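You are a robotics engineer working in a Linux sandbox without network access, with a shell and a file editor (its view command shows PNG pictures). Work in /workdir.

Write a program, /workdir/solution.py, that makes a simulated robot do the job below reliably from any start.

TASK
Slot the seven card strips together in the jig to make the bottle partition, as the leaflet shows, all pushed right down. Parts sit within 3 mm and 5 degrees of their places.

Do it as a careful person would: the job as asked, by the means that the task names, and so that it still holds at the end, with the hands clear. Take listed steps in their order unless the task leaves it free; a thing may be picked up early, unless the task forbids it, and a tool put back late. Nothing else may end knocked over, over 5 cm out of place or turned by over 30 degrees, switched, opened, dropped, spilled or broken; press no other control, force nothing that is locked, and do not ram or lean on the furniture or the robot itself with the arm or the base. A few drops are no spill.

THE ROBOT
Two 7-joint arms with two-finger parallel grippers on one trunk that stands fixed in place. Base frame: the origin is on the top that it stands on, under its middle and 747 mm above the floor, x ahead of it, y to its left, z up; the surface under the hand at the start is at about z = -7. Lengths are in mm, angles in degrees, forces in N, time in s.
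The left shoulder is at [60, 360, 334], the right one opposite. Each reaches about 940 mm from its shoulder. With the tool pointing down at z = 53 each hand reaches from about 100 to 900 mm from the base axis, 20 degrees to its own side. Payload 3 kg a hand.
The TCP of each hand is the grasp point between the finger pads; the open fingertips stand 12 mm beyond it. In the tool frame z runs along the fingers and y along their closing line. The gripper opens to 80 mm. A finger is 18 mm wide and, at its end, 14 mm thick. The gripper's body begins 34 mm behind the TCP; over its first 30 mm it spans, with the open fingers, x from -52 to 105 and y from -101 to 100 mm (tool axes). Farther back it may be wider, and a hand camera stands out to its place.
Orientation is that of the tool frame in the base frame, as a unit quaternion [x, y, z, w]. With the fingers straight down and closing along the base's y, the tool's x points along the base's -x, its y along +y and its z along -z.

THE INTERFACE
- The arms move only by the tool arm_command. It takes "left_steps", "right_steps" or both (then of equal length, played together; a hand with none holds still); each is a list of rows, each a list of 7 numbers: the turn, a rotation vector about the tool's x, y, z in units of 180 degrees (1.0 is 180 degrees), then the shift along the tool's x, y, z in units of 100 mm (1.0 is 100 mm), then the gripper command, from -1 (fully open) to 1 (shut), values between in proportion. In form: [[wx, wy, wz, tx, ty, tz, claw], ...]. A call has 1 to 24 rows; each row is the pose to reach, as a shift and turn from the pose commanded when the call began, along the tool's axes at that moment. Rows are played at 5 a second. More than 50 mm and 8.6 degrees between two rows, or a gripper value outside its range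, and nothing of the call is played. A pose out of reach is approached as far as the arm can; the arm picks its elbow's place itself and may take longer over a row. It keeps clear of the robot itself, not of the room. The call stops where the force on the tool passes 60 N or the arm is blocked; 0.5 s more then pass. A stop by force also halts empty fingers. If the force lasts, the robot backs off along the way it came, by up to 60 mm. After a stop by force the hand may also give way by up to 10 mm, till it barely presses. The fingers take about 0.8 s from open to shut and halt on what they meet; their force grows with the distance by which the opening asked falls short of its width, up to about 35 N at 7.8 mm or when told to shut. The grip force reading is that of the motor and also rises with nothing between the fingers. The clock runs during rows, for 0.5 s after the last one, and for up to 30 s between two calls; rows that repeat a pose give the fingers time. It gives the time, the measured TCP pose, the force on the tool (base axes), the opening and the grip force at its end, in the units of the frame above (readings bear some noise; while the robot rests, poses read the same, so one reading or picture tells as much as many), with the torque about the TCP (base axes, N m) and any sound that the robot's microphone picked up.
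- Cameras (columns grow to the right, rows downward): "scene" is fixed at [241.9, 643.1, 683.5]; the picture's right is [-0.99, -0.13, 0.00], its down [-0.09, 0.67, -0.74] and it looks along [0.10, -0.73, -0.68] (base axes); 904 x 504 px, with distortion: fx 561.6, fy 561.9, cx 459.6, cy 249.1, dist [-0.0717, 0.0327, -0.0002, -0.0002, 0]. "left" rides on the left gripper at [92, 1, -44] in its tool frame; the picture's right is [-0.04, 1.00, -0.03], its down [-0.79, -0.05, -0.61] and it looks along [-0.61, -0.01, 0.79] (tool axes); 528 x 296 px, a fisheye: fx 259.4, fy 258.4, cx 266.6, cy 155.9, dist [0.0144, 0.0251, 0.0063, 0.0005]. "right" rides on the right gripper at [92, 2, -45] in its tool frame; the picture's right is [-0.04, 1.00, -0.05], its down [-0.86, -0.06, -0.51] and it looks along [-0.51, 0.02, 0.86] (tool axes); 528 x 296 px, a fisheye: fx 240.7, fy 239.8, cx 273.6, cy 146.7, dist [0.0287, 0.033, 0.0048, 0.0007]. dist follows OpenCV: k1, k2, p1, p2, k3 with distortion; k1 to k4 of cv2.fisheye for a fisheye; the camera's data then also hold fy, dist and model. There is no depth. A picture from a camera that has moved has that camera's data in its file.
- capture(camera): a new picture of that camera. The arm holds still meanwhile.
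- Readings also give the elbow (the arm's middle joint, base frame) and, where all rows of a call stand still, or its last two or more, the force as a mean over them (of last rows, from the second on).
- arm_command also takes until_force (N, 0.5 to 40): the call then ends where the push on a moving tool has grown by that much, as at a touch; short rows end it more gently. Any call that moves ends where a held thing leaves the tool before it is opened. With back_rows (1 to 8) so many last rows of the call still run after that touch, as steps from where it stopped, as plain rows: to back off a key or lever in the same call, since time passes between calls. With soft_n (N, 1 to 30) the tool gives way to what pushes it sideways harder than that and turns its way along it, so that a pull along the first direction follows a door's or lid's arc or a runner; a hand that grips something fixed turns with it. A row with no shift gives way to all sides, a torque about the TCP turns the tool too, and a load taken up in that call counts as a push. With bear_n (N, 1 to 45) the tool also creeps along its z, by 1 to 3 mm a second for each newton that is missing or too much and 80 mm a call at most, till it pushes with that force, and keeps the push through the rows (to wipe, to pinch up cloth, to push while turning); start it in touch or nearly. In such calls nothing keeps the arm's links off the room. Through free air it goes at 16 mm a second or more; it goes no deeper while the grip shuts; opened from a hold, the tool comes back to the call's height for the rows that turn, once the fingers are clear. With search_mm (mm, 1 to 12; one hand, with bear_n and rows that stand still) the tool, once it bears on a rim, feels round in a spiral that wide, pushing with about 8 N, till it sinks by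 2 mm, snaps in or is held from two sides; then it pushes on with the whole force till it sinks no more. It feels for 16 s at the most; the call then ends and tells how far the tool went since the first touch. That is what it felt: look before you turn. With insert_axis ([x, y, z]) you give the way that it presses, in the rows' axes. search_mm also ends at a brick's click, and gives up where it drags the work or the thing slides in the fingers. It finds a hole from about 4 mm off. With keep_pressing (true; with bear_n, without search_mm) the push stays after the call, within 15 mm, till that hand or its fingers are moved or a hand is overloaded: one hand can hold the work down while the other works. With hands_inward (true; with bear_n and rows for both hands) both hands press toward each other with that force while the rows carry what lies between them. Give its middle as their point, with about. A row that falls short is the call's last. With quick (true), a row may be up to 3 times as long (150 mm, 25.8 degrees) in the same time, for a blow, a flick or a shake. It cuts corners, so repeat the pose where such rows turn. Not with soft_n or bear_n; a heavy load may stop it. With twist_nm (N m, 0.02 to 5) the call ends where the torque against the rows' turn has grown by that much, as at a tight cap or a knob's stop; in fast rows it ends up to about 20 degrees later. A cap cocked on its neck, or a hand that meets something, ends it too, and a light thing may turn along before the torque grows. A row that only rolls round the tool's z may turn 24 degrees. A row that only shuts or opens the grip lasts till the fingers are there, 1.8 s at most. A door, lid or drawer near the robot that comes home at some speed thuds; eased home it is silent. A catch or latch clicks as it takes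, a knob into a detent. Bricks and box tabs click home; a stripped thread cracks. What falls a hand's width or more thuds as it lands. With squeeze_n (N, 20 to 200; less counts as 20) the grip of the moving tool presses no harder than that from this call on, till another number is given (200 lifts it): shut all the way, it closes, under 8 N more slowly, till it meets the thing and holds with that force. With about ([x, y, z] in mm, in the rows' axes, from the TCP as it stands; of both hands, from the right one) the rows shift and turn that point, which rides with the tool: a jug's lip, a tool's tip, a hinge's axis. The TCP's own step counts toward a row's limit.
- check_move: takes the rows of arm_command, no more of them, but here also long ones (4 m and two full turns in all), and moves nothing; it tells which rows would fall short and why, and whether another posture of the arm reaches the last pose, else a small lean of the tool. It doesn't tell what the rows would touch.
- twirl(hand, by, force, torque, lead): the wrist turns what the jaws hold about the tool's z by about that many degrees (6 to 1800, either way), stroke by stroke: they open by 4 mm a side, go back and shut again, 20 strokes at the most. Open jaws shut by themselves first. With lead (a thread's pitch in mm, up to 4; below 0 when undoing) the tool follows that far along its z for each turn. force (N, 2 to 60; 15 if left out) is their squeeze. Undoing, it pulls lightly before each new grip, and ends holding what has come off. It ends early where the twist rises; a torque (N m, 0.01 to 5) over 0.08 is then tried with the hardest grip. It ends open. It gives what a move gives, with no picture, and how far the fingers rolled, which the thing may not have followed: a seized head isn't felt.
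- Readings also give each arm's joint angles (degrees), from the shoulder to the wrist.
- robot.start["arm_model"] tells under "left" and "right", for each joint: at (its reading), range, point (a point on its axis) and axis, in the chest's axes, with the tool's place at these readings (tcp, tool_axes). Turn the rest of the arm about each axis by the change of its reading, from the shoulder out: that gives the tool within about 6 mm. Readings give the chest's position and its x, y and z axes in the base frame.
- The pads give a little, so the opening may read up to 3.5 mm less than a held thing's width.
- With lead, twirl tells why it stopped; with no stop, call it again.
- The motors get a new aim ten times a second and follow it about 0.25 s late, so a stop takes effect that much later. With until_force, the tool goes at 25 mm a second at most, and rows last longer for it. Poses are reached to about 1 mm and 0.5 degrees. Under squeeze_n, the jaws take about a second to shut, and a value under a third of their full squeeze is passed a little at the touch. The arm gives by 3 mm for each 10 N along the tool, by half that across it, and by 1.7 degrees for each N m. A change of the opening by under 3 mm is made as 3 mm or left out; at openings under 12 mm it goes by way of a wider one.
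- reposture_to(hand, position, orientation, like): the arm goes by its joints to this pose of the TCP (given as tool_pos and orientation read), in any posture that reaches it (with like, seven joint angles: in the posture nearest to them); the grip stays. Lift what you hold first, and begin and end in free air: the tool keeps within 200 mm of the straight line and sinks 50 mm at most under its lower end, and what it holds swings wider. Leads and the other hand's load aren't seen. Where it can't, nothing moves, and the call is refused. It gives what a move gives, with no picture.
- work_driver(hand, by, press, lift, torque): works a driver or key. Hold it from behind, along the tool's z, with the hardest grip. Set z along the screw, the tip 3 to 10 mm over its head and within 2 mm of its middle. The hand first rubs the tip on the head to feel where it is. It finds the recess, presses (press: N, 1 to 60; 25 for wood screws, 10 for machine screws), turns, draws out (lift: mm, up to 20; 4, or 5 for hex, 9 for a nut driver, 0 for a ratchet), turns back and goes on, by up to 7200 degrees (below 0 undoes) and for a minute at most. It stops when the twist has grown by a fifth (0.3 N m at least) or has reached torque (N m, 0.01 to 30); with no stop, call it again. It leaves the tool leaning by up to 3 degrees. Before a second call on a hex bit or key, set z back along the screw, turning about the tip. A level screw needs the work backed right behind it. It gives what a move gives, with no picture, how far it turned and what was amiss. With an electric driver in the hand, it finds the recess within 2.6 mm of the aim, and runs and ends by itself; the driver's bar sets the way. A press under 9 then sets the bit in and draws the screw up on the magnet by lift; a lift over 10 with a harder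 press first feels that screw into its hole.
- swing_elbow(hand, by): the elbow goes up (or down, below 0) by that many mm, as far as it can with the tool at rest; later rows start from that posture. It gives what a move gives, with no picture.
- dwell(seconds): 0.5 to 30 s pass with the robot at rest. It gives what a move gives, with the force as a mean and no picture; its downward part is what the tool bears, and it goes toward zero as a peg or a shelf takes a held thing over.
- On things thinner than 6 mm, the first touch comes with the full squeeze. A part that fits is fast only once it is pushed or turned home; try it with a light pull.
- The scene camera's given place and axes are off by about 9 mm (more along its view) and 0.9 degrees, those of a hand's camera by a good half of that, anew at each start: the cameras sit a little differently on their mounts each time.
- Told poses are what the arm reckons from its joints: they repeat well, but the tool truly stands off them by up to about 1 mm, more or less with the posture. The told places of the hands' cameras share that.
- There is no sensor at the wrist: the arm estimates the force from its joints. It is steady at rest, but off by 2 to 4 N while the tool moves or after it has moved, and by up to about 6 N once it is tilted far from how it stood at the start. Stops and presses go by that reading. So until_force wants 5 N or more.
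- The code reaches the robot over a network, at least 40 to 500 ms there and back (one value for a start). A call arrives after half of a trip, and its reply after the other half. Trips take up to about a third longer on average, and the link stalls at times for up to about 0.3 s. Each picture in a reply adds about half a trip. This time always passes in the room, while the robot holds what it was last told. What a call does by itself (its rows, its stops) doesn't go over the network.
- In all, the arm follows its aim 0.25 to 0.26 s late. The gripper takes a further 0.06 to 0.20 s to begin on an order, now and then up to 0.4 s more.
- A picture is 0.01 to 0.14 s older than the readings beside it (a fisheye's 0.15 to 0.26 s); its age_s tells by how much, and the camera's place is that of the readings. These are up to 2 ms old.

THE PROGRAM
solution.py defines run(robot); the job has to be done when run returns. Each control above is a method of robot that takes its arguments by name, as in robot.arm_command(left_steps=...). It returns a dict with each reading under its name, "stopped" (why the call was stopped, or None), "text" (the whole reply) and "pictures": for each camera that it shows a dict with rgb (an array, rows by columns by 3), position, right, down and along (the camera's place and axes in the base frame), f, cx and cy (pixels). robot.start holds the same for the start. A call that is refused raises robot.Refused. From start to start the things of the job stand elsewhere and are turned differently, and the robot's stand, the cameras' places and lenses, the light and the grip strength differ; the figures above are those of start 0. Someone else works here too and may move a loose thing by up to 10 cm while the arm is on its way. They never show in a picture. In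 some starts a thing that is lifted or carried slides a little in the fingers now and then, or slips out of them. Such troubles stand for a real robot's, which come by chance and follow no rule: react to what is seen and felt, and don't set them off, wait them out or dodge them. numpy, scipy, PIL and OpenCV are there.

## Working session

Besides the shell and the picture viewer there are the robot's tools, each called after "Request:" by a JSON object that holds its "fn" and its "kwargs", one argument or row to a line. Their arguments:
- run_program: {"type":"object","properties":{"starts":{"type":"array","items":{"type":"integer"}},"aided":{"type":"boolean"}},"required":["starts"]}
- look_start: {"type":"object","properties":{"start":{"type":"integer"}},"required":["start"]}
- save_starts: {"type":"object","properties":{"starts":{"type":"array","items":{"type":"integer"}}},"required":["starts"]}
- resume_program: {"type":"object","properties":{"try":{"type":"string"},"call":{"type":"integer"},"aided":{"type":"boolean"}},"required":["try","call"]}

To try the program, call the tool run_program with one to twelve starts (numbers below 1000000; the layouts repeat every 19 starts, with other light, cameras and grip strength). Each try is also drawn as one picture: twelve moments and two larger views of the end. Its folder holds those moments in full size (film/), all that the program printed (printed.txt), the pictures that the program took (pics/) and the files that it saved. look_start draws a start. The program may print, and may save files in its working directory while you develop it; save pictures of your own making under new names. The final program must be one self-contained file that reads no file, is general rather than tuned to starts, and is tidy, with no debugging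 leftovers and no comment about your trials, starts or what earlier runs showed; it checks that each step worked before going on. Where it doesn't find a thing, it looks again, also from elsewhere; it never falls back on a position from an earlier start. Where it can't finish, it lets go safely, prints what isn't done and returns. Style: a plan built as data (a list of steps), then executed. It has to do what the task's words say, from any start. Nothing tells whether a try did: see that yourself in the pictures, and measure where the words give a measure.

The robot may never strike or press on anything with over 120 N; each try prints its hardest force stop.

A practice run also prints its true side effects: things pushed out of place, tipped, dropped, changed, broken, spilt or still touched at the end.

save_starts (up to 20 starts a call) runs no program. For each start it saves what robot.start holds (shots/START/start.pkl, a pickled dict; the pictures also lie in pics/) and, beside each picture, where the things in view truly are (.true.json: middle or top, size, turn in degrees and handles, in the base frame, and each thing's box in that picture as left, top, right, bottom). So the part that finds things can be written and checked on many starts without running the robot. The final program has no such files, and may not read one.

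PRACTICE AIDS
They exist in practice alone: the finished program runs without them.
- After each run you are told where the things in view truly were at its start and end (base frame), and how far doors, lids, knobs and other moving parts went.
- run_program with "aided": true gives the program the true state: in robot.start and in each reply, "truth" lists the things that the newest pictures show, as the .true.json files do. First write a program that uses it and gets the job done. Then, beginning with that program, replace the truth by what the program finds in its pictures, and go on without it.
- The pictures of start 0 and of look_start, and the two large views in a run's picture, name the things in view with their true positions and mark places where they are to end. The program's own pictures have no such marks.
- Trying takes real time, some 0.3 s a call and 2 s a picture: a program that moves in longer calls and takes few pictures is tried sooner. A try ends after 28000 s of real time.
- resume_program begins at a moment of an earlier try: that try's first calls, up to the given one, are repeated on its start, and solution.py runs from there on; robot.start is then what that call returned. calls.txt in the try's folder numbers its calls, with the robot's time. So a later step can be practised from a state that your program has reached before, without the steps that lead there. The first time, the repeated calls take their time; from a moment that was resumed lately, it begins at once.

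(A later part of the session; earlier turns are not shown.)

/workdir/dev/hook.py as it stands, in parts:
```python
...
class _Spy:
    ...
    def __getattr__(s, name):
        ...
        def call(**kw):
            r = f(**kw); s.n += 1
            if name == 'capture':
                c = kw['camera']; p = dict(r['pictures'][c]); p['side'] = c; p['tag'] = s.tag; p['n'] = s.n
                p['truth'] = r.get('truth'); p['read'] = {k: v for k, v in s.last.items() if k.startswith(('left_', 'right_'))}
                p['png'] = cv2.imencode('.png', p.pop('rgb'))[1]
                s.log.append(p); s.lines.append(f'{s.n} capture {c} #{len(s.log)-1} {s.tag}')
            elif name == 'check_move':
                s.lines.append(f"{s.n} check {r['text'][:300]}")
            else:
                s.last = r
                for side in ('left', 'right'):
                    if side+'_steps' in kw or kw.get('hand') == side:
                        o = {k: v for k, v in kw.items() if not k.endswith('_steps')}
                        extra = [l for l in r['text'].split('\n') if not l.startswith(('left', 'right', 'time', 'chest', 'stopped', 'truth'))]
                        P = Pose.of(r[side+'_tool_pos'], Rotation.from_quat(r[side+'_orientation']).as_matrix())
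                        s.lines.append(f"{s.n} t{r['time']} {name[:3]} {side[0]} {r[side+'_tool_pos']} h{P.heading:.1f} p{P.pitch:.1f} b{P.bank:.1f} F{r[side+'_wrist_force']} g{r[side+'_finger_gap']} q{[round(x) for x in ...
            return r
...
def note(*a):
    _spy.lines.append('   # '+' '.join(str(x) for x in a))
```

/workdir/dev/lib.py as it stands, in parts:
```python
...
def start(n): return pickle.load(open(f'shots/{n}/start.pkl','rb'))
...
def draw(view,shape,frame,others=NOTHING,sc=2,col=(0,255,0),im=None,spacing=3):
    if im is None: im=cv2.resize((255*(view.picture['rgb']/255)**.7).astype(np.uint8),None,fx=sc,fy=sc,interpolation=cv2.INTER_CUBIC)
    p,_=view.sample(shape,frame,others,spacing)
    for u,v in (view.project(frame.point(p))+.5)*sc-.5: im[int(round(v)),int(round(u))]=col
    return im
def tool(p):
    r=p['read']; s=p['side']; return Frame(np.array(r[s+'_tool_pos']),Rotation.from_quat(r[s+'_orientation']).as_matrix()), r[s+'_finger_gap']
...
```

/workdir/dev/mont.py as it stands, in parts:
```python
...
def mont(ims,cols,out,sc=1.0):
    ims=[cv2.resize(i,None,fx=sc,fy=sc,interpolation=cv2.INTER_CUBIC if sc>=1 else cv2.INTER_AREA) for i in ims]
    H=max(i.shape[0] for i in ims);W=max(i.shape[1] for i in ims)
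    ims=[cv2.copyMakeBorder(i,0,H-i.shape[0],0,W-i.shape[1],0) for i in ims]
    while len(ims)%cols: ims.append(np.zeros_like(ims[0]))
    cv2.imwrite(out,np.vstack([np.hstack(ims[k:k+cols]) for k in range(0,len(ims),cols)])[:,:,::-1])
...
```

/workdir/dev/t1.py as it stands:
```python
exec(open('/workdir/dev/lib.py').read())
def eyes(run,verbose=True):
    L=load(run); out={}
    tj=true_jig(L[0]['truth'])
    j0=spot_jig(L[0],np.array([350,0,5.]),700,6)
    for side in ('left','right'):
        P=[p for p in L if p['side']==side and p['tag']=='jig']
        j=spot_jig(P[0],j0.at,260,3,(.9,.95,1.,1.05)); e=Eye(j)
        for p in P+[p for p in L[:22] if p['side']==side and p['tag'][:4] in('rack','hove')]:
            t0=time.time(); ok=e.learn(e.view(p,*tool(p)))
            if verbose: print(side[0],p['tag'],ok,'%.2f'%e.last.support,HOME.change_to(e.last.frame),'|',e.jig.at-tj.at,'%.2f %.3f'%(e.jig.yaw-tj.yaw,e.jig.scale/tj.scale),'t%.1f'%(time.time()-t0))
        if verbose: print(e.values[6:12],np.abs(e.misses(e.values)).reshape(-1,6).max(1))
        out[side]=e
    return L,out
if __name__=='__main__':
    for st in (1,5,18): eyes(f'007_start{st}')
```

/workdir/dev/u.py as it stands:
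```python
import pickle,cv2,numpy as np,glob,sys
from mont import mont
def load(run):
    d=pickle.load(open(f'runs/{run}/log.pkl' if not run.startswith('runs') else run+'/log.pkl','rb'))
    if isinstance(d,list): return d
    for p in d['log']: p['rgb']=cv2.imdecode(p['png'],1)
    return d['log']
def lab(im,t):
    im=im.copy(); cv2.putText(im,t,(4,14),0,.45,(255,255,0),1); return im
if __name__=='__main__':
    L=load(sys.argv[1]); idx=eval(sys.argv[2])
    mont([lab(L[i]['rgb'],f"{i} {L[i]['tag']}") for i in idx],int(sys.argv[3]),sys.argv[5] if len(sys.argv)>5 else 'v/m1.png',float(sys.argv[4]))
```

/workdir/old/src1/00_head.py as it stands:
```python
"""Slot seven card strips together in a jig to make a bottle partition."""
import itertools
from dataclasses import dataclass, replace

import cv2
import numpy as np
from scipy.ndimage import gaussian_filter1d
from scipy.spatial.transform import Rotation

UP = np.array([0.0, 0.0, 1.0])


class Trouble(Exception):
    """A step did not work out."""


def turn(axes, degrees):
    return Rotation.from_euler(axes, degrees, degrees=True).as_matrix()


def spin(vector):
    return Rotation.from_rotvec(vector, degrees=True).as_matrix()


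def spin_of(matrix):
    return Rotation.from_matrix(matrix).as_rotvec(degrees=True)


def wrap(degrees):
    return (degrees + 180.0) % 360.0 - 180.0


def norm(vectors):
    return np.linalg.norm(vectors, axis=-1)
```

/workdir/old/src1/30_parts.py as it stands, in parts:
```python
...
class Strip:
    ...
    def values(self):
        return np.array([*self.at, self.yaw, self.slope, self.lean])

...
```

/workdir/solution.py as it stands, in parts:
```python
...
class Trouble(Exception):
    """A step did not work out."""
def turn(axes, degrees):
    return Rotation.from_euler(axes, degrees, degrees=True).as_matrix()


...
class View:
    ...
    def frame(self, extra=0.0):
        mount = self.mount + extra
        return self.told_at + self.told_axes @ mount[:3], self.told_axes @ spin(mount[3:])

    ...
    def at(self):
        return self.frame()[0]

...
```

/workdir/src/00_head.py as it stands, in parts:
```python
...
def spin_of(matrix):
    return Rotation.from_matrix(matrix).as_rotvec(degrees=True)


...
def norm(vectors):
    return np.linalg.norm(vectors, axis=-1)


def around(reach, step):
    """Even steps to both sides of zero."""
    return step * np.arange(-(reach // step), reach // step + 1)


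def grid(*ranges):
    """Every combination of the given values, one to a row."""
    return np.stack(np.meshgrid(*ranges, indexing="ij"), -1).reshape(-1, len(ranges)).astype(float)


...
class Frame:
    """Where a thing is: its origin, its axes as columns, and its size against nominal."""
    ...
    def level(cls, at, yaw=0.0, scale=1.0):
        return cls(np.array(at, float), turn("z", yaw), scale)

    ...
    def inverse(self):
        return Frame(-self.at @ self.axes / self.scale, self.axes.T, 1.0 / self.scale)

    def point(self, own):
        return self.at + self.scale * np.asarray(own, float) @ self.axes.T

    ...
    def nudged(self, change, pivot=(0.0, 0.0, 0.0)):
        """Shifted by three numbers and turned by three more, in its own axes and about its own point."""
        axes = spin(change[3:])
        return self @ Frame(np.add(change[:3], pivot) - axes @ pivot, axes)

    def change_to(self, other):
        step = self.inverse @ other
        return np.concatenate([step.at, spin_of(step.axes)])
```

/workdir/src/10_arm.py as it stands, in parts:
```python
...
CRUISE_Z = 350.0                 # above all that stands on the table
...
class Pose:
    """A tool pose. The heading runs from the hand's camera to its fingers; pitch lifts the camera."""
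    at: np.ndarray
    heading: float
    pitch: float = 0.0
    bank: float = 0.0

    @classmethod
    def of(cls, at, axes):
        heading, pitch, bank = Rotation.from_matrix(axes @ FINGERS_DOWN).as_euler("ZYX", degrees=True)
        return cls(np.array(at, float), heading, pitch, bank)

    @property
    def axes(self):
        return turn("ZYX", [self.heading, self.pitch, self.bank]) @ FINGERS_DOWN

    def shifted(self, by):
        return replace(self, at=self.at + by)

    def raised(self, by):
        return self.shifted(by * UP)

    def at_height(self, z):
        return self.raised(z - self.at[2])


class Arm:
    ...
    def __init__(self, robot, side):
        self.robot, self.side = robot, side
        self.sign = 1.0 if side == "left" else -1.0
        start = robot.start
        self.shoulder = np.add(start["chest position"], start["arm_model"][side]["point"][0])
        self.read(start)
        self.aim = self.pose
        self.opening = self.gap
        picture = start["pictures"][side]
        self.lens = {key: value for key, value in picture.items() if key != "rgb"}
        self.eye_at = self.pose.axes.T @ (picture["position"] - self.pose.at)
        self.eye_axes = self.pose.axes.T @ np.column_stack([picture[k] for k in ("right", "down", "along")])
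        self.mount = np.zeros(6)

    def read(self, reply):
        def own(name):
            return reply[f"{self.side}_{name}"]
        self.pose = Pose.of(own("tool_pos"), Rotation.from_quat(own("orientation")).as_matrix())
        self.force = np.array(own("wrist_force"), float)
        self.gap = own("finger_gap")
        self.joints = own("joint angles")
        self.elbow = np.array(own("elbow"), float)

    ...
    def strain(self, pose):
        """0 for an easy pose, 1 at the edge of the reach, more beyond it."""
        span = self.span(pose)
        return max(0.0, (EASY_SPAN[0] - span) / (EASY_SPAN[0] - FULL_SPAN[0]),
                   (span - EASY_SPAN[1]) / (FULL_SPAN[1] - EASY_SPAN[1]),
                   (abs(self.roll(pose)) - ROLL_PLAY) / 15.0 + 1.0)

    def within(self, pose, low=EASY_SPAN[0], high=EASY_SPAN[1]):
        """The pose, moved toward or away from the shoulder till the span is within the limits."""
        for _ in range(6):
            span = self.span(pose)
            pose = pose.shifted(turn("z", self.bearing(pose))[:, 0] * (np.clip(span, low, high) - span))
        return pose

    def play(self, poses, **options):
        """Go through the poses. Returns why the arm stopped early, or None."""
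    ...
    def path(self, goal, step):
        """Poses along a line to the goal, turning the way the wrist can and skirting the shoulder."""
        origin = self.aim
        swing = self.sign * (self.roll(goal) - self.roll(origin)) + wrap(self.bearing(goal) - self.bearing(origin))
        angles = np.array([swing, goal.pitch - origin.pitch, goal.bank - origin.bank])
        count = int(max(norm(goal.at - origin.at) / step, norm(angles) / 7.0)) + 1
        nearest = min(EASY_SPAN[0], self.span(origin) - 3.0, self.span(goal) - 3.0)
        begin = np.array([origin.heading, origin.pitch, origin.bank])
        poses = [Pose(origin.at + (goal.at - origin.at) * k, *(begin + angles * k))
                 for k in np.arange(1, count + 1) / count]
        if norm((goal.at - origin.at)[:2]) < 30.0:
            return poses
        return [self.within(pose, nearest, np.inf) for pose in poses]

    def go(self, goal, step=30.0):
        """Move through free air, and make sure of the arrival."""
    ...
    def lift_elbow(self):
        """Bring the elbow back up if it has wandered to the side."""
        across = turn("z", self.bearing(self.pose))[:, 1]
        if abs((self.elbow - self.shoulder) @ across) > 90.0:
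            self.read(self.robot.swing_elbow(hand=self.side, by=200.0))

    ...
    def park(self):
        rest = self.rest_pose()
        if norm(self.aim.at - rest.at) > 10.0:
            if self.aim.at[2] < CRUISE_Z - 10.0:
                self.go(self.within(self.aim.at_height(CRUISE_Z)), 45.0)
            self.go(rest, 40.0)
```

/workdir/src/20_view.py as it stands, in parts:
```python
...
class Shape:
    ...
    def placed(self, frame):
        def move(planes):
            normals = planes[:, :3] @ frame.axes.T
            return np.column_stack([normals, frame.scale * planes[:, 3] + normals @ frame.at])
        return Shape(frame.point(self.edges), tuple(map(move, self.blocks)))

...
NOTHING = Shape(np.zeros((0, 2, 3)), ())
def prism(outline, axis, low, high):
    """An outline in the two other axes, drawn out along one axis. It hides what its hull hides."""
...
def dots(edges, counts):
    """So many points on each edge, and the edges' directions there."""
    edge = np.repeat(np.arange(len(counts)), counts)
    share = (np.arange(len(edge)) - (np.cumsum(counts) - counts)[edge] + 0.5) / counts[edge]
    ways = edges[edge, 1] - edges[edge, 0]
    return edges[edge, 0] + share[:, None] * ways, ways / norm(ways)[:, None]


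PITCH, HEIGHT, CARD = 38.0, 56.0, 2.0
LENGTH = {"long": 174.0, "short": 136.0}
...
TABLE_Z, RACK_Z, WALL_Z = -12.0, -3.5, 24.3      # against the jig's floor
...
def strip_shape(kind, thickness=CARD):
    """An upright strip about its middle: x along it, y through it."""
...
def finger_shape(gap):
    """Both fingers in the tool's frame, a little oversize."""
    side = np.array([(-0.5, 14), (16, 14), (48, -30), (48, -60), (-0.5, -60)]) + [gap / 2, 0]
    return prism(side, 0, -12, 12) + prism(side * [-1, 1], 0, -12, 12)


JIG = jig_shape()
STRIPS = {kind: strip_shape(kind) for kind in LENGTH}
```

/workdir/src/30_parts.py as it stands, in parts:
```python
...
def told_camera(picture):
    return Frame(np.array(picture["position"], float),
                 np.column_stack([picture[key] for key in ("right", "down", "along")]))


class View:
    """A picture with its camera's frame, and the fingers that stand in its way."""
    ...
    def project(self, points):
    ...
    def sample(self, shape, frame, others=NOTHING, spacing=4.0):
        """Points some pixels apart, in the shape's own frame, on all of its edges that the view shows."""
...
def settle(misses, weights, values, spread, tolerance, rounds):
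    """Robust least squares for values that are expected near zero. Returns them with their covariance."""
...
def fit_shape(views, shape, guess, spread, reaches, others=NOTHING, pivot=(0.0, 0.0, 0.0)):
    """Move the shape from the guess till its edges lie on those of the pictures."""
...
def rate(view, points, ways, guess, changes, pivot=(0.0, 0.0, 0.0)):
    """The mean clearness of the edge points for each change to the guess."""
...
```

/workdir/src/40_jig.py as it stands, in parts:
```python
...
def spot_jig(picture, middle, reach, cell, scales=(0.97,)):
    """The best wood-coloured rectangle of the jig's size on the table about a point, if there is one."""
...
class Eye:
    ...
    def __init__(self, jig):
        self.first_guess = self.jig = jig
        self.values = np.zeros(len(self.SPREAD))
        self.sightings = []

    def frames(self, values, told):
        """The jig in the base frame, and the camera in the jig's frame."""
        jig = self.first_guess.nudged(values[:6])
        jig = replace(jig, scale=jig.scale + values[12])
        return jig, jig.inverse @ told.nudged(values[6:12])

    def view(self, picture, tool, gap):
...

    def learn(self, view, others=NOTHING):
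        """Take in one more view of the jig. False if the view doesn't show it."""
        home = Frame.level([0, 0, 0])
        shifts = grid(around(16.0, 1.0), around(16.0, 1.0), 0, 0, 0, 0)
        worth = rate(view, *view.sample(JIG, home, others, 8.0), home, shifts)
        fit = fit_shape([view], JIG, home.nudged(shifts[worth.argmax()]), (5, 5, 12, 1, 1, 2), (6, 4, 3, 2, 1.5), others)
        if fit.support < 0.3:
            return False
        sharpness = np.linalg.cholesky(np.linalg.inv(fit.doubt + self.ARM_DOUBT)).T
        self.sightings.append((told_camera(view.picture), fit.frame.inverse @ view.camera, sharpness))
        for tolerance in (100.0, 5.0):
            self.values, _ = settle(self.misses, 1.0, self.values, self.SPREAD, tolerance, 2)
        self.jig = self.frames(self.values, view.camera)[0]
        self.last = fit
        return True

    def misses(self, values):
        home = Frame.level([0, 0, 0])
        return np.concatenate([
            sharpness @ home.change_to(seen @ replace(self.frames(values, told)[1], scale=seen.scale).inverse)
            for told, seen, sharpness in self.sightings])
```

```bash
cd /workdir && python3 - <<'E'
s=open('src/40_jig.py').read()
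a=s.index('    def learn('); b=s.index('    def misses(')
s=s[:a]+'''    def learn(self, view, others=NOTHING):
        """Take in one more view of the jig. False if the view doesn't show it."""
        slack = np.clip(3.0 * self.doubt(view), 3.0, 18.0)
        changes = grid(around(slack, 1.5), around(slack, 1.5), around(slack, 3.0), 0, 0, around(slack / 9, 1.0))
        worth = rate(view, *view.sample(JIG, ORIGIN, others, 12.0), ORIGIN, changes)
        guess = ORIGIN.nudged(changes[worth.argmax()])
        fit = fit_shape([view], JIG, guess, (5, 5, 8, 1, 1, 1), (4, 3, 3, 2, 1.5), others)
        self.last = fit
        if fit.support < 0.55:
            return False
        sharpness = np.linalg.cholesky(np.linalg.inv(fit.doubt + self.ARM_DOUBT)).T
        self.sightings.append((told_camera(view.picture), fit.frame.inverse @ view.camera, sharpness))
        for tolerance in (100.0, 10.0, 4.0):
            self.values, self.covariance = settle(self.misses, 1.0, self.values, self.SPREAD, tolerance, 2)
        self.jig = self.frames(self.values, view.camera)[0]
        return True

    def doubt(self, view):
        """How far the jig may lie from where the view is expected to show it."""
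        cameras = (self.frames(self.values + step, told_camera(view.picture))[1]
                   for step in np.linalg.cholesky(self.covariance).T)
        return norm([norm(gap_between(view.camera, camera)[:3]) for camera in cameras])

    def misses(self, values):
        return np.concatenate([sharpness @ gap_between(seen, self.frames(values, told)[1])
                               for told, seen, sharpness in self.sightings])


def gap_between(camera, other):
    """How far the jig seems shifted and turned if the camera is taken for the other."""
    return ORIGIN.change_to(camera @ replace(other, scale=camera.scale).inverse)
'''
s=s.replace("        self.values = np.zeros(len(self.SPREAD))\n","        self.values, self.covariance = np.zeros(len(self.SPREAD)), np.diag(self.SPREAD ** 2)\n")
open('src/40_jig.py','w').write(s)
open('src/00_head.py','a').write('\n\nORIGIN = Frame.level([0, 0, 0])\n')
E
cat > src/50_strips.py <<'E'


# ---------------------------------------------------------------- finding the strips

@dataclass(frozen=True, eq=False)
class Strip:
    """A strip and where it is in the jig's frame."""
    kind: str
    frame: Frame


def shapes_of(strips):
    return sum((STRIPS[strip.kind].placed(strip.frame) for strip in strips), NOTHING)


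def outline_dots(kind):
    """Points on a strip's outline: close together on the ends and slots, which tell most."""
    edges = strip_shape(kind, 0.0).edges
    edges = edges[:len(edges) // 3]
    along, _, up = np.abs(edges[:, 1] - edges[:, 0]).T
    return dots(edges, (along / 14.0 + up / np.where(up > 40.0, 4.0, 12.0) + 0.3).astype(int))


def fit_strip(views, strip, others, spread=(3, 2, 0.5, 4, 0.5, 1), reaches=(3, 2, 2, 1.5)):
    return fit_shape(views, STRIPS[strip.kind], strip.frame, spread, reaches, JIG + shapes_of(others))


def find_standing(views, middle, reach, known):
    """The strips that stand on edge, crosswise to the jig, about a point of a rack."""
    base = Frame.level([*middle, RACK_Z + HEIGHT / 2])
    changes = grid(around(reach[0], 1.5), around(reach[1], 1.5), 0, 0, 0, 0)
    worths = []
    for kind in LENGTH:
        points, ways = outline_dots(kind)
        upper = points[:, 2] > -12.0
        worths.append(np.mean([rate(view, points[upper], ways[upper], base, changes) for view in views], 0))
    worths, found = np.array(worths), []
    while worths.max() > 0.2:
        kind, best = np.unravel_index(worths.argmax(), worths.shape)
        found.append(Strip(list(LENGTH)[kind], base.nudged(changes[best])))
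        print(found[-1].kind, found[-1].frame.at, worths[:, np.abs(changes[:, 1] - changes[best, 1]) < 5.0].max(1))
        worths[:, np.abs(changes[:, 1] - changes[best, 1]) < 20.0] = 0.0
    return found
E
cat > dev/t2.py <<'E'
exec(open('/workdir/dev/t1.py').read().split("if __name__")[0])
ims=[]
for st in (1,5,18):
    L,E=eyes(f'007_start{st}',st==18)
    for i,p in enumerate(L):
        if p['tag'][:4]=='rack' and L[i-1]['tag']!=p['tag']:
            e=E[p['side']]; V=[e.view(q,*tool(q)) for q in L[i:i+3]]; t0=time.time()
            F=find_standing(V,(0,210 if p['tag'][4]=='1' else -215),(60,90),[]); print('t',time.time()-t0)
            T=[t for t in p['truth'] if 'strip' in t['name']]; im=None
            for f in F:
                r=fit_strip(V,f,[g for g in F if g is not f]); c=e.jig.point(r.frame.at); t=min(T,key=lambda t:norm(t['centre']-c))
                print('   ',f.kind,t['name'],'%.2f'%r.support,(c-t['centre'])@e.jig.axes,spin_of(r.frame.axes),t['tilt'],np.sqrt(np.diag(r.doubt)))
                im=draw(V[0],STRIPS[f.kind],r.frame,im=im,sc=1.3)
            ims.append(im)
mont(ims,3,'v/m1.png')
E
python3 dev/t2.py
```

```text
long [  0.  247.5  24.5] [0.6  0.43]
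short [-16.5 183.   24.5] [0.53 0.54]
long [  1.5 214.5  24.5] [0.53 0.49]
short [ -1.5 126.   24.5] [0.07 0.21]
t 0.20564556121826172
    long long strip 0.57 [ 0.36 -0.56  0.24] [ 2.3  -0.01  0.07] 0 [0.3  0.12 0.39 0.16 0.37 0.11]
    short long strip 0.59 [-15.82   1.38   0.1 ] [-1.82  0.02  0.16] 0 [0.71 0.08 0.41 0.18 0.45 0.1 ]
    long long strip 0.85 [-0.32 -0.1   0.33] [-0.12 -0.01  0.57] 0 [0.33 0.08 0.37 0.15 0.38 0.08]
    short long strip 0.30 [ -1.71 -51.9    0.42] [-3.12  0.04  0.14] 0 [0.89 0.56 0.47 1.12 0.48 0.27]
short [   0.  -270.5   24.5] [0.32 0.56]
short [   0.  -239.    24.5] [0.28 0.52]
short [   0.  -171.5   24.5] [0.16 0.46]
short [   0.  -204.5   24.5] [0.21 0.41]
short [  -6.  -143.    24.5] [0.07 0.24]
t 0.19814419746398926
    short short strip 0.92 [0.26 0.11 0.46] [ 0.07 -0.01 -0.04] 0 [0.51 0.08 0.37 0.15 0.41 0.09]
    short short strip 0.67 [ 0.09 -0.57  0.48] [ 2.34 -0.03  0.04] 0 [0.56 0.08 0.39 0.16 0.44 0.1 ]
    short short strip 0.56 [-0.08 -0.21  0.29] [ 2.95  0.02 -0.04] 0 [0.29 0.15 0.4  0.22 0.42 0.16]
    short short strip 0.85 [-0.41  0.12  0.49] [0.15 0.1  0.01] 0 [0.31 0.1  0.37 0.18 0.41 0.12]
    short short strip 0.27 [-5.72 24.76  0.29] [-1.45 -0.04 -0.06] 0 [0.76 0.27 0.48 0.32 0.47 0.31]
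long [  0.  234.   24.5] [0.6 0.4]
long [ -6.  199.5  24.5] [0.53 0.49]
short [ 18.  168.   24.5] [0.43 0.51]
t 0.19792914390563965
    long long strip 0.57 [-1.08 -0.93 -0.49] [2.47 0.08 0.09] 0 [0.21 0.1  0.33 0.12 0.31 0.09]
    long long strip 0.54 [-0.46 -0.71 -0.49] [ 2.22 -0.02  0.03] 0 [0.33 0.07 0.34 0.11 0.37 0.07]
    short long strip 0.70 [18.9   0.21 -0.86] [-0.2  -0.07  0.07] 0 [0.53 0.07 0.33 0.14 0.39 0.07]
long [ -6.  202.5  24.5] [0.54 0.52]
short [ -1.5 133.5  24.5] [0.   0.21]
t 0.1954350471496582
    long long strip 0.39 [-0.24  1.49 -0.33] [-2.03 -0.06  0.06] 0 [0.39 0.09 0.39 0.15 0.4  0.09]
    short long strip 0.31 [  3.72 -68.89  -0.2 ] [-3.15  0.03 -0.07] 0 [0.5  0.72 0.42 1.45 0.46 0.25]
short [   0.  -257.    24.5] [0.29 0.57]
short [   0.  -225.5   24.5] [0.3  0.53]
short [   0.  -191.    24.5] [0.21 0.48]
short [   0.  -158.    24.5] [0.13 0.42]
t 0.2035222053527832
    short short strip 0.82 [-0.31 -0.21  0.22] [-0.47 -0.14  0.04] 0 [0.28 0.08 0.31 0.15 0.37 0.08]
    short short strip 0.58 [ 0.25 -0.58  0.27] [ 2.19 -0.09  0.03] 0 [0.53 0.06 0.35 0.13 0.41 0.08]
    short short strip 0.83 [0.1  0.28 0.29] [-0.01 -0.03  0.04] 0 [0.21 0.08 0.31 0.14 0.34 0.1 ]
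    short short strip 0.49 [-0.97 -0.76 -0.06] [2.38 0.03 0.06] 0 [0.26 0.14 0.36 0.19 0.38 0.16]
l jig True 0.86 [ 1.5   0.92 -8.75 -0.34  0.13 -0.82] | [-1.38 -2.46 -0.  ] 0.20 0.998 t0.4
l jig True 0.88 [-1.53  1.58  0.04  0.21  0.23  0.06] | [ 0.29 -0.14  0.24] 0.22 0.991 t0.5
l jig True 0.87 [ 0.3  -0.76 -0.54 -0.44  0.08  0.02] | [-0.13 -0.53 -0.79] 0.33 0.999 t0.2
l jig True 0.84 [-0.45 -0.32 -0.26 -0.37  0.15  0.04] | [-0.36 -0.51 -0.44] 0.42 1.000 t0.1
l jig True 0.79 [ 0.09  0.27  0.3  -0.01  0.09 -0.1 ] | [-0.34 -0.48 -0.59] 0.32 0.999 t0.1
l jig True 0.88 [ 0.24  0.01 -0.35  0.01  0.16 -0.03] | [-0.27 -0.46 -0.53] 0.34 1.000 t0.1
l jig True 0.87 [ 0.24  0.21 -0.27  0.05  0.02 -0.04] | [-0.24 -0.4  -0.66] 0.32 1.002 t0.1
l rack0 True 0.95 [-0.68 -0.17  0.91  0.82 -0.04 -0.  ] | [-0.25 -0.39 -0.69] 0.18 1.003 t0.1
l rack0 True 0.80 [-0.26  0.78  0.6   0.83  0.17  0.18] | [-0.26 -0.4  -0.71] 0.16 1.002 t0.1
l rack0 True 0.81 [-0.07  0.37 -0.45  0.15 -0.07 -0.08] | [-0.27 -0.4  -0.7 ] 0.15 1.002 t0.1
l hover3 True 0.81 [-0.51  0.53  0.04  0.24  0.26  0.1 ] | [-0.32 -0.42 -0.94] 0.14 1.001 t0.1
[ 1.97  0.17 -0.25 -0.07  0.19  0.05] [1.14 1.39 1.18 1.53 1.17 0.72 0.65 1.99 1.97 0.95 1.8 ]
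r jig True 0.87 [-0.33  1.23  1.77 -0.25  0.08 -0.76] | [ 0.12 -5.25  4.04] 0.25 0.966 t0.4
r jig True 0.85 [ 1.32  1.45 -0.76 -0.24  0.17 -0.05] | [-0.36 -1.73  0.54] 0.25 0.991 t0.6
r jig True 0.87 [ 0.75  1.24 -0.43  0.35  0.31 -0.03] | [-0.55 -0.82 -1.03] -0.01 0.997 t0.2
r jig True 0.85 [ 0.13 -0.03 -0.48  0.04  0.17 -0.1 ] | [-0.5  -0.8  -1.17] 0.04 1.000 t0.1
r jig True 0.82 [ 0.05  0.13 -0.13 -0.11  0.06  0.03] | [-0.48 -0.78 -1.1 ] 0.10 1.000 t0.1
r jig True 0.89 [ 0.06  0.07 -0.11 -0.04  0.04  0.09] | [-0.46 -0.78 -1.09] 0.04 1.001 t0.1
[ 4.5  -1.7  -4.06 -0.15  0.06  0.19] [0.51 0.93 1.34 1.33 0.42 0.81]
short [ -16.5 -170.    24.5] [0.6 0.6]
short [ -16.5 -200.    24.5] [0.57 0.6 ]
short [   0.  -234.5   24.5] [0.23 0.55]
long [  -7.5 -266.    24.5] [0.45 0.4 ]
short [  -1.5 -126.5   24.5] [0.1  0.31]
t 0.21213197708129883
    short long strip 0.57 [-15.38  -1.07  -0.51] [ 2.2  -0.09 -0.36] 0 [0.84 0.09 0.43 0.18 0.46 0.11]
    short long strip 0.45 [-11.72   2.14  -0.51] [-0.55 -0.04  0.16] 0 [0.84 0.12 0.45 0.26 0.48 0.11]
    short short strip 0.62 [-0.31  0.1  -0.61] [-0.6  -0.04  0.01] 0 [0.34 0.11 0.41 0.17 0.43 0.13]
    long long strip 0.65 [-0.15  0.02 -0.72] [-5.54 -0.01 -0.08] 5 [0.21 0.14 0.39 0.16 0.35 0.11]
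    short long strip 0.33 [-1.88 39.22 -0.37] [ 2.57 -0.02  0.04] 0 [0.92 0.44 0.48 0.88 0.49 0.19]
short [  0.  181.5  24.5] [0.32 0.59]
short [  0.  211.5  24.5] [0.34 0.58]
short [  0.  246.   24.5] [0.18 0.57]
short [ -1.5 124.5  24.5] [0.12 0.27]
t 0.21754741668701172
    short short strip 0.48 [-1.82  1.04 -0.83] [-0.1   0.07 -0.03] 0 [0.88 0.12 0.4  0.25 0.44 0.11]
    short short strip 0.51 [-0.35 -2.45 -0.83] [2.44 0.04 0.02] 0 [0.67 0.09 0.39 0.18 0.43 0.1 ]
    short short strip 0.59 [-0.03 -1.32 -0.74] [0.52 0.11 0.1 ] 0 [0.26 0.12 0.38 0.19 0.4  0.14]
    short short strip 0.25 [ -1.41 -53.12  -0.43] [-1.61  0.01 -0.03] 0 [0.55 0.55 0.46 1.13 0.48 0.2 ]
```

```bash
cd /workdir && cat >> dev/lib.py <<'E'
def rect(view,o,ex,ey,xr,yr,res=0.12,g=5):
    xs=np.arange(xr[0],xr[1],res); ys=np.arange(yr[1],yr[0],-res)
    P=o+xs[None,:,None]*np.array(ex,float)+ys[:,None,None]*np.array(ey,float)
    im=cv2.remap(view.picture['rgb'].astype(np.float32),view.project(P).astype(np.float32),None,cv2.INTER_CUBIC)
    im=np.clip(255*(np.maximum(im,0)/np.percentile(im,99))**.7,0,255).astype(np.uint8)
    for x in np.arange(np.ceil(xr[0]/g)*g,xr[1],g):
        for y in np.arange(np.ceil(yr[0]/g)*g,yr[1],g):
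            cv2.circle(im,(int((x-xr[0])/res),int((yr[1]-y)/res)),2 if x%(2*g)==0 and y%(2*g)==0 else 1,(255,0,0) if x==0 or y==0 else (0,255,0),-1)
    return im
E
python3 - <<'E'
exec(open('/workdir/dev/t1.py').read().split("if __name__")[0])
L,E=eyes('007_start1',False); e=E['right']; ims=[]
for i in (35,36):
    p=L[i]; T,g=tool(p); v=View(p,T.inverse@told_camera(p).nudged(e.values[6:12])); print(v.camera.at)
    ims.append(rect(v,np.array([9.,0,0]),[0,1,0],[0,0,1],(-90,90),(-45,25),.11))
mont(ims,1,'v/m1.png')
for n in range(40):
    S=start(n); o=[]
    for s in ('left','right'):
        T=Frame(np.array(S[s+'_tool_pos']),Rotation.from_quat(S[s+'_orientation']).as_matrix()); c=T.inverse@told_camera(S['pictures'][s]); p=S['pictures'][s]
        o.append('%s tilt %.0f top %.0f bot %.0f'%(c.at.round(),(t:=np.degrees(np.arctan2(-c.axes[0,2],c.axes[2,2]))),t-np.degrees(p['cy']/p['fy']),t+np.degrees((296-p['cy'])/p['fy'])))
    if n%2==0: print(n,o)
E
```

```text
[ 90.7    5.66 -50.59]
[ 90.66   5.66 -50.79]
0 ['[ 91.  -0. -44.] tilt 37 top 3 bot 69', '[ 92.   1. -45.] tilt 31 top -5 bot 66']
2 ['[ 88.   3. -47.] tilt 38 top 5 bot 73', '[ 89.  -4. -46.] tilt 33 top -1 bot 67']
4 ['[ 87.  -8. -47.] tilt 35 top -1 bot 70', '[ 91.  -0. -48.] tilt 38 top 4 bot 71']
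6 ['[ 91.   2. -44.] tilt 38 top 3 bot 75', '[ 95.  -4. -44.] tilt 30 top -3 bot 63']
8 ['[ 88.   1. -46.] tilt 35 top 3 bot 67', '[ 89.   0. -46.] tilt 31 top -5 bot 66']
10 ['[ 89.  -4. -44.] tilt 31 top -5 bot 66', '[ 89.  -6. -44.] tilt 39 top 2 bot 76']
12 ['[ 93.  -2. -47.] tilt 36 top 2 bot 70', '[ 91.  -2. -48.] tilt 34 top 1 bot 69']
14 ['[ 84.  -4. -44.] tilt 38 top 5 bot 69', '[ 91.   6. -47.] tilt 36 top 4 bot 68']
16 ['[ 92.  -3. -48.] tilt 35 top -2 bot 70', '[ 95.  -3. -47.] tilt 37 top 5 bot 69']
18 ['[ 89.   4. -42.] tilt 30 top -6 bot 65', '[ 85.   5. -45.] tilt 36 top 0 bot 68']
20 ['[ 92.  -4. -48.] tilt 39 top 5 bot 71', '[ 83.  -0. -43.] tilt 37 top 1 bot 74']
22 ['[ 93.   3. -46.] tilt 37 top 5 bot 69', '[ 90.   2. -44.] tilt 30 top -4 bot 64']
24 ['[ 94.  -5. -48.] tilt 37 top 2 bot 72', '[ 90.  -7. -49.] tilt 36 top 0 bot 75']
26 ['[ 92.  -4. -45.] tilt 38 top 4 bot 73', '[ 89.  -4. -45.] tilt 38 top 3 bot 69']
28 ['[ 85.   3. -46.] tilt 31 top -4 bot 66', '[ 84.   2. -43.] tilt 32 top -2 bot 65']
30 ['[ 86.  -2. -45.] tilt 34 top 1 bot 67', '[ 84.  -0. -43.] tilt 37 top 2 bot 70']
32 ['[ 87.   2. -45.] tilt 30 top -1 bot 62', '[ 87.   2. -43.] tilt 30 top -2 bot 63']
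34 ['[ 93.  -4. -47.] tilt 38 top 4 bot 70', '[ 94.   1. -46.] tilt 30 top -4 bot 66']
36 ['[ 88.  -4. -48.] tilt 31 top -5 bot 65', '[ 93.   2. -46.] tilt 30 top -3 bot 64']
38 ['[ 91.   4. -45.] tilt 38 top 2 bot 69', '[ 91.   4. -45.] tilt 33 top -2 bot 71']
```

View /workdir/v/m1.png

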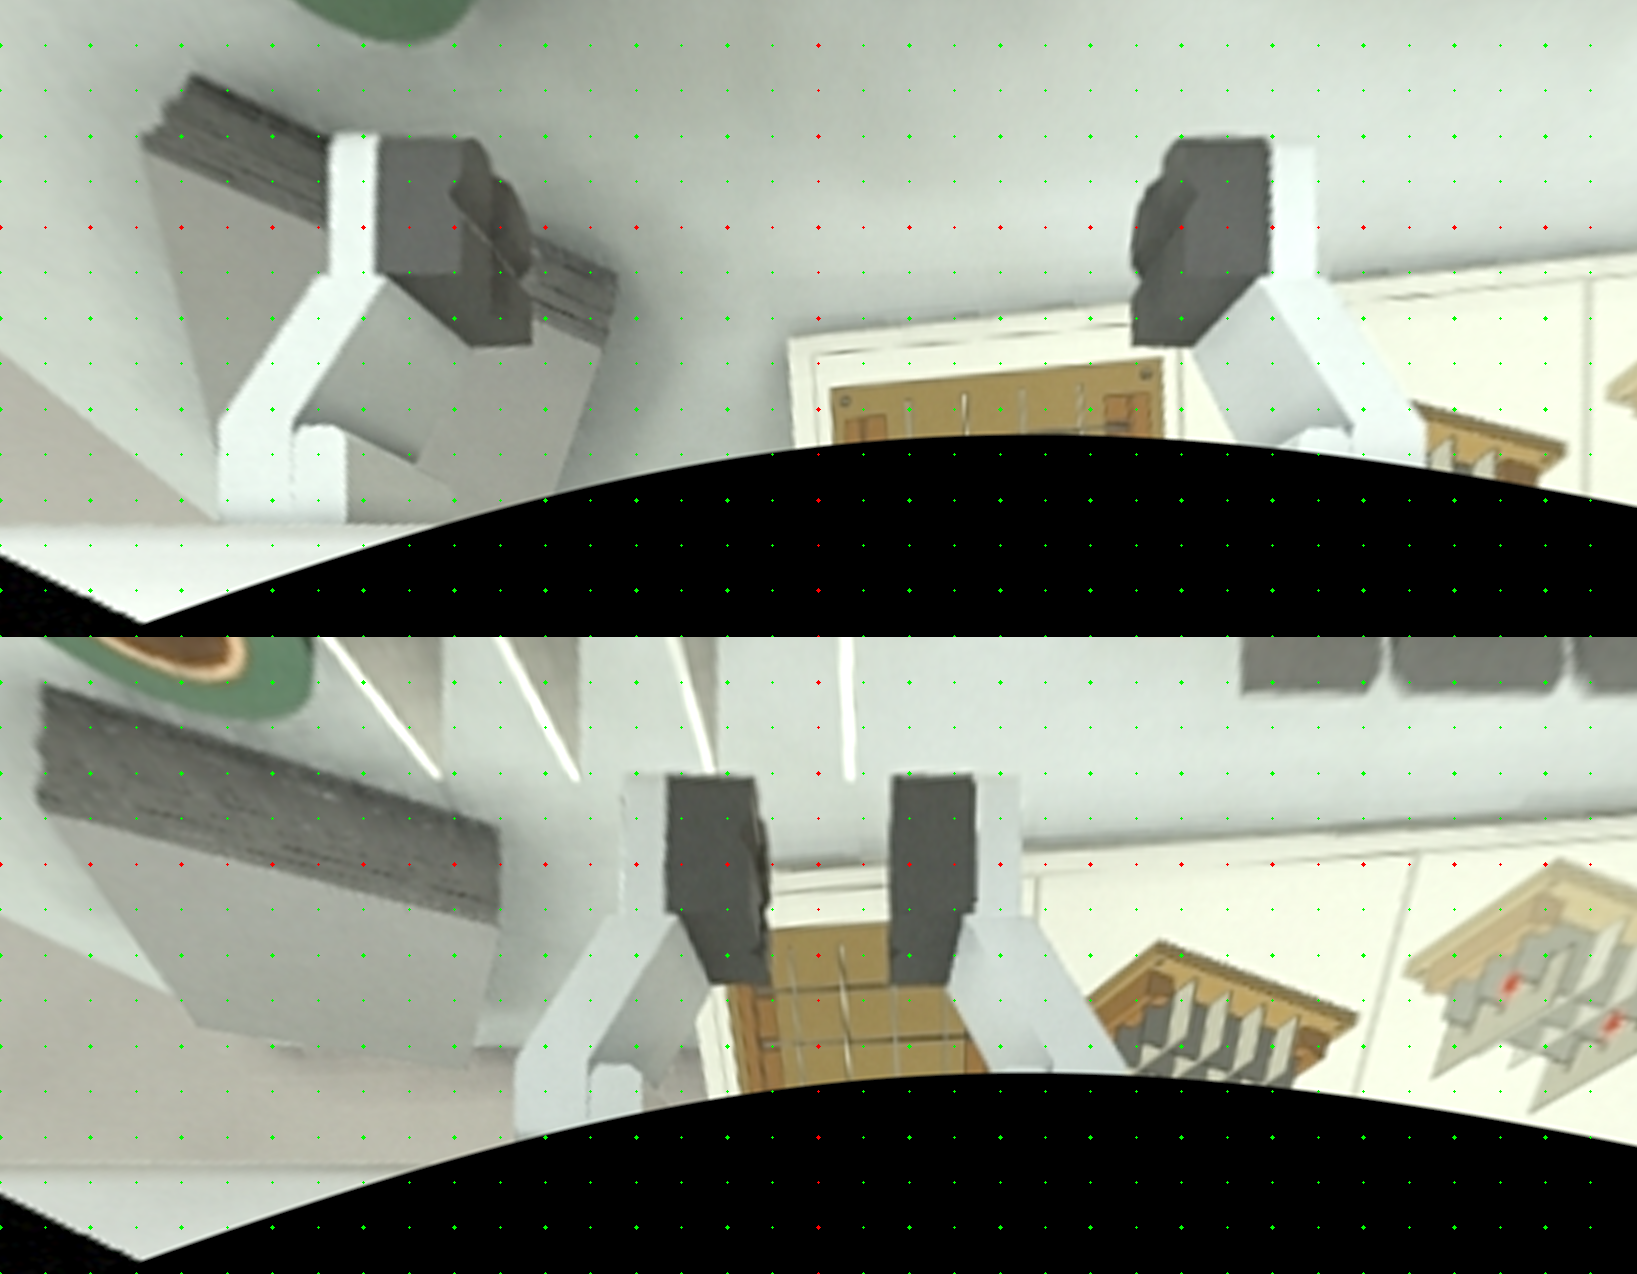

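```bash
cd /workdir && python3 - <<'E'
s=open('src/10_arm.py').read()
s=s.replace('''    def shifted(self, by):''','''    @property
    def frame(self):
        return Frame(self.at, self.axes)

    def shifted(self, by):''')
a=s.index('        picture = start["pictures"][side]'); b=s.index('    def read(')
s=s[:a]+'\n'+s[b:]
s=s.replace('''        return [self.within(pose, nearest, np.inf) for pose in poses]''','''        return [self.cleared(self.within(pose, nearest, np.inf)) for pose in poses[:-1]] + poses[-1:]

    def cleared(self, pose):
        return pose''')
open('src/10_arm.py','w').write(s)
s=open('src/20_view.py').read()
s=s.replace("[(-0.5, 14), (16, 14), (48, -30), (48, -60), (-0.5, -60)]","[(-0.5, 13), (16, 13), (29, -20), (29, -60), (-0.5, -60)]").replace("-12, 12) + prism(side * [-1, 1], 0, -12, 12)","-10, 10) + prism(side * [-1, 1], 0, -10, 10)")
open('src/20_view.py','w').write(s)
E
cat > src/60_hand.py <<'E'


# ---------------------------------------------------------------- an arm with its camera, at the jig

# Corners of the hand and the wrist, in the tool's frame.
HAND_HULL = np.vstack([grid((-10, 10), (-55, 55), 12), grid((-32, 32), (-101, 101), -36), grid(-52, (-30, 30), -34),
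                       grid(115, (-22, 22), (-32, -70)), grid((-50, 50), (-50, 50), (-110, -210))])
LEAFLET_FOOT, LEAFLET_LEAN = 100.0, 0.5       # the room that is left for the leaflet behind the jig
TRAVEL_Z = 105.0                              # of the empty hand, over all strips

# Views that show a camera the jig: heading, slant of the line of sight, distance, and step to the side.
JIG_VIEWS = [(0, 8, 260, 0), (-45, 30, 215, 0), (-90, 0, 220, 0), (-135, 20, 215, 0), (-90, 38, 200, 0),
             (0, 12, 210, 130), (0, 38, 200, 0), (0, 12, 210, -130), (45, 15, 215, 0)]


class Hand(Arm):
    """An arm that looks and moves in the jig's frame."""

    def __init__(self, robot, side):
        super().__init__(robot, side)
        self.camera = self.pose.frame.inverse @ told_camera(robot.start["pictures"][side])
        self.eye = self.partner = None

    @property
    def jig(self):
        return self.eye.jig

    @property
    def tool(self):
        """The tool's frame in the jig's."""
        return self.jig.inverse @ self.pose.frame

    def overhang(self, pose):
        """How far the hand would reach into the leaflet's room."""
        x, _, z = ((pose.frame.point(HAND_HULL) - self.jig.at) @ self.jig.axes).T
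        return np.max((x - LEAFLET_FOOT - LEAFLET_LEAN * (z - TABLE_Z))[z < CRUISE_Z - 40.0], initial=0.0)

    def cleared(self, pose):
        return pose.shifted(-self.overhang(pose) * self.jig.axes[:, 0]) if self.eye else pose

    def visit(self, goal):
        """Go to a pose over the work, with the other arm out of the way."""
        self.partner.park()
        floor = self.jig.at[2] + TRAVEL_Z
        if self.aim.at[2] < floor - 5.0:
            self.go(self.aim.at_height(floor), 20.0)
        if self.aim.at[2] > CRUISE_Z - 10.0:
            self.go(self.within(goal.at_height(CRUISE_Z)), 40.0)
        self.go(goal.at_height(max(goal.at[2], floor)))
        self.lift_elbow()

    def picture(self):
        self.play([self.aim])
        return self.robot.capture(camera=self.side)["pictures"][self.side]

    def view(self):
        return self.eye.view(self.picture(), self.pose.frame, self.gap)

    def gaze(self, target, heading, slant, distance, aside=0.0):
        """The pose that shows the camera a point of the jig's frame."""
        own_slant = np.degrees(np.arctan2(-self.camera.axes[0, 2], self.camera.axes[2, 2]))
        pose = Pose(self.jig.point(target), self.jig.yaw + heading, own_slant - slant)
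        offset = turn("ZY", [pose.heading, -slant]) @ [0.0, aside, distance]
        return self.cleared(self.within(pose.shifted(offset - pose.axes @ self.camera.at)))

    def look(self, *sight):
        """A view from there, or None if the arm can't get there."""
        pose = self.gaze(*sight)
        if self.strain(pose) > 0.8:
            return None
        self.visit(pose)
        return self.view()

    def study_jig(self, rough, others=NOTHING):
        """Look at the jig from all round, till the camera's mount and the jig's place are known."""
        self.eye = Eye(rough)
        for heading in (0.0, -45.0 * self.sign, -90.0 * self.sign):
            view = self.look(ORIGIN.at, heading, 8.0, 280.0)
            jig = view and spot_jig(view.picture, rough.at, 260.0, 3.0, (0.9, 0.95, 1.0, 1.05))
            if jig:
                break
        else:
            raise Trouble(f"the {self.side} camera does not see the jig")
        self.eye = Eye(jig)
        for heading, *sight in JIG_VIEWS:
            view = self.look(ORIGIN.at, self.sign * heading, *sight)
            if view:
                self.eye.learn(view, others)
        if len(self.eye.sightings) < 5:
            raise Trouble(f"the {self.side} camera does not make out the jig")
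E
cat > dev/e8.py <<'E'

def run(robot):
    H = [Hand(robot, 'left'), Hand(robot, 'right')]; H[0].partner, H[1].partner = H[1], H[0]
    rough = spot_jig(robot.start['pictures']['scene'], np.array([350, 0, 5.]), 700, 6)
    for h in H: h.park()
    for h in H:
        robot.tag = 'jig'; h.study_jig(rough)
        note('eye', h.side, h.jig.at.round(2), round(h.jig.yaw, 2), round(h.jig.scale, 4), len(h.eye.sightings), np.sqrt(np.diag(h.eye.covariance)).round(2).tolist())
        y = 203*h.sign
        for dy in (0, 45, -45):
            robot.tag = f'rack{dy}'
            for aside in (-1, 1):
                h.look([0, y+dy, 50], 0, 8, 170 if dy else 190, aside*(100 if dy else 125))
    for h in H: h.park()
E
python3 - <<'E'
s=open('/workdir/dev/hook.py').read()
s=s.replace("                p['png'] =","                p['eye'] = {h.side: (h.eye.first_guess.at, h.eye.first_guess.yaw, h.eye.first_guess.scale, h.eye.values.copy()) for h in _hands if h.eye}.get(c)\n                p['png'] =")
s+='''
_hands = []
_hi = Hand.__init__
def _hinit(self, *a):
    _hi(self, *a); _hands.append(self)
Hand.__init__ = _hinit
'''
open('/workdir/dev/hook.py','w').write(s)
E
cat src/*.py dev/e8.py dev/hook.py > solution.py; python3 -c "import solution"
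```

```text
(no output)
```

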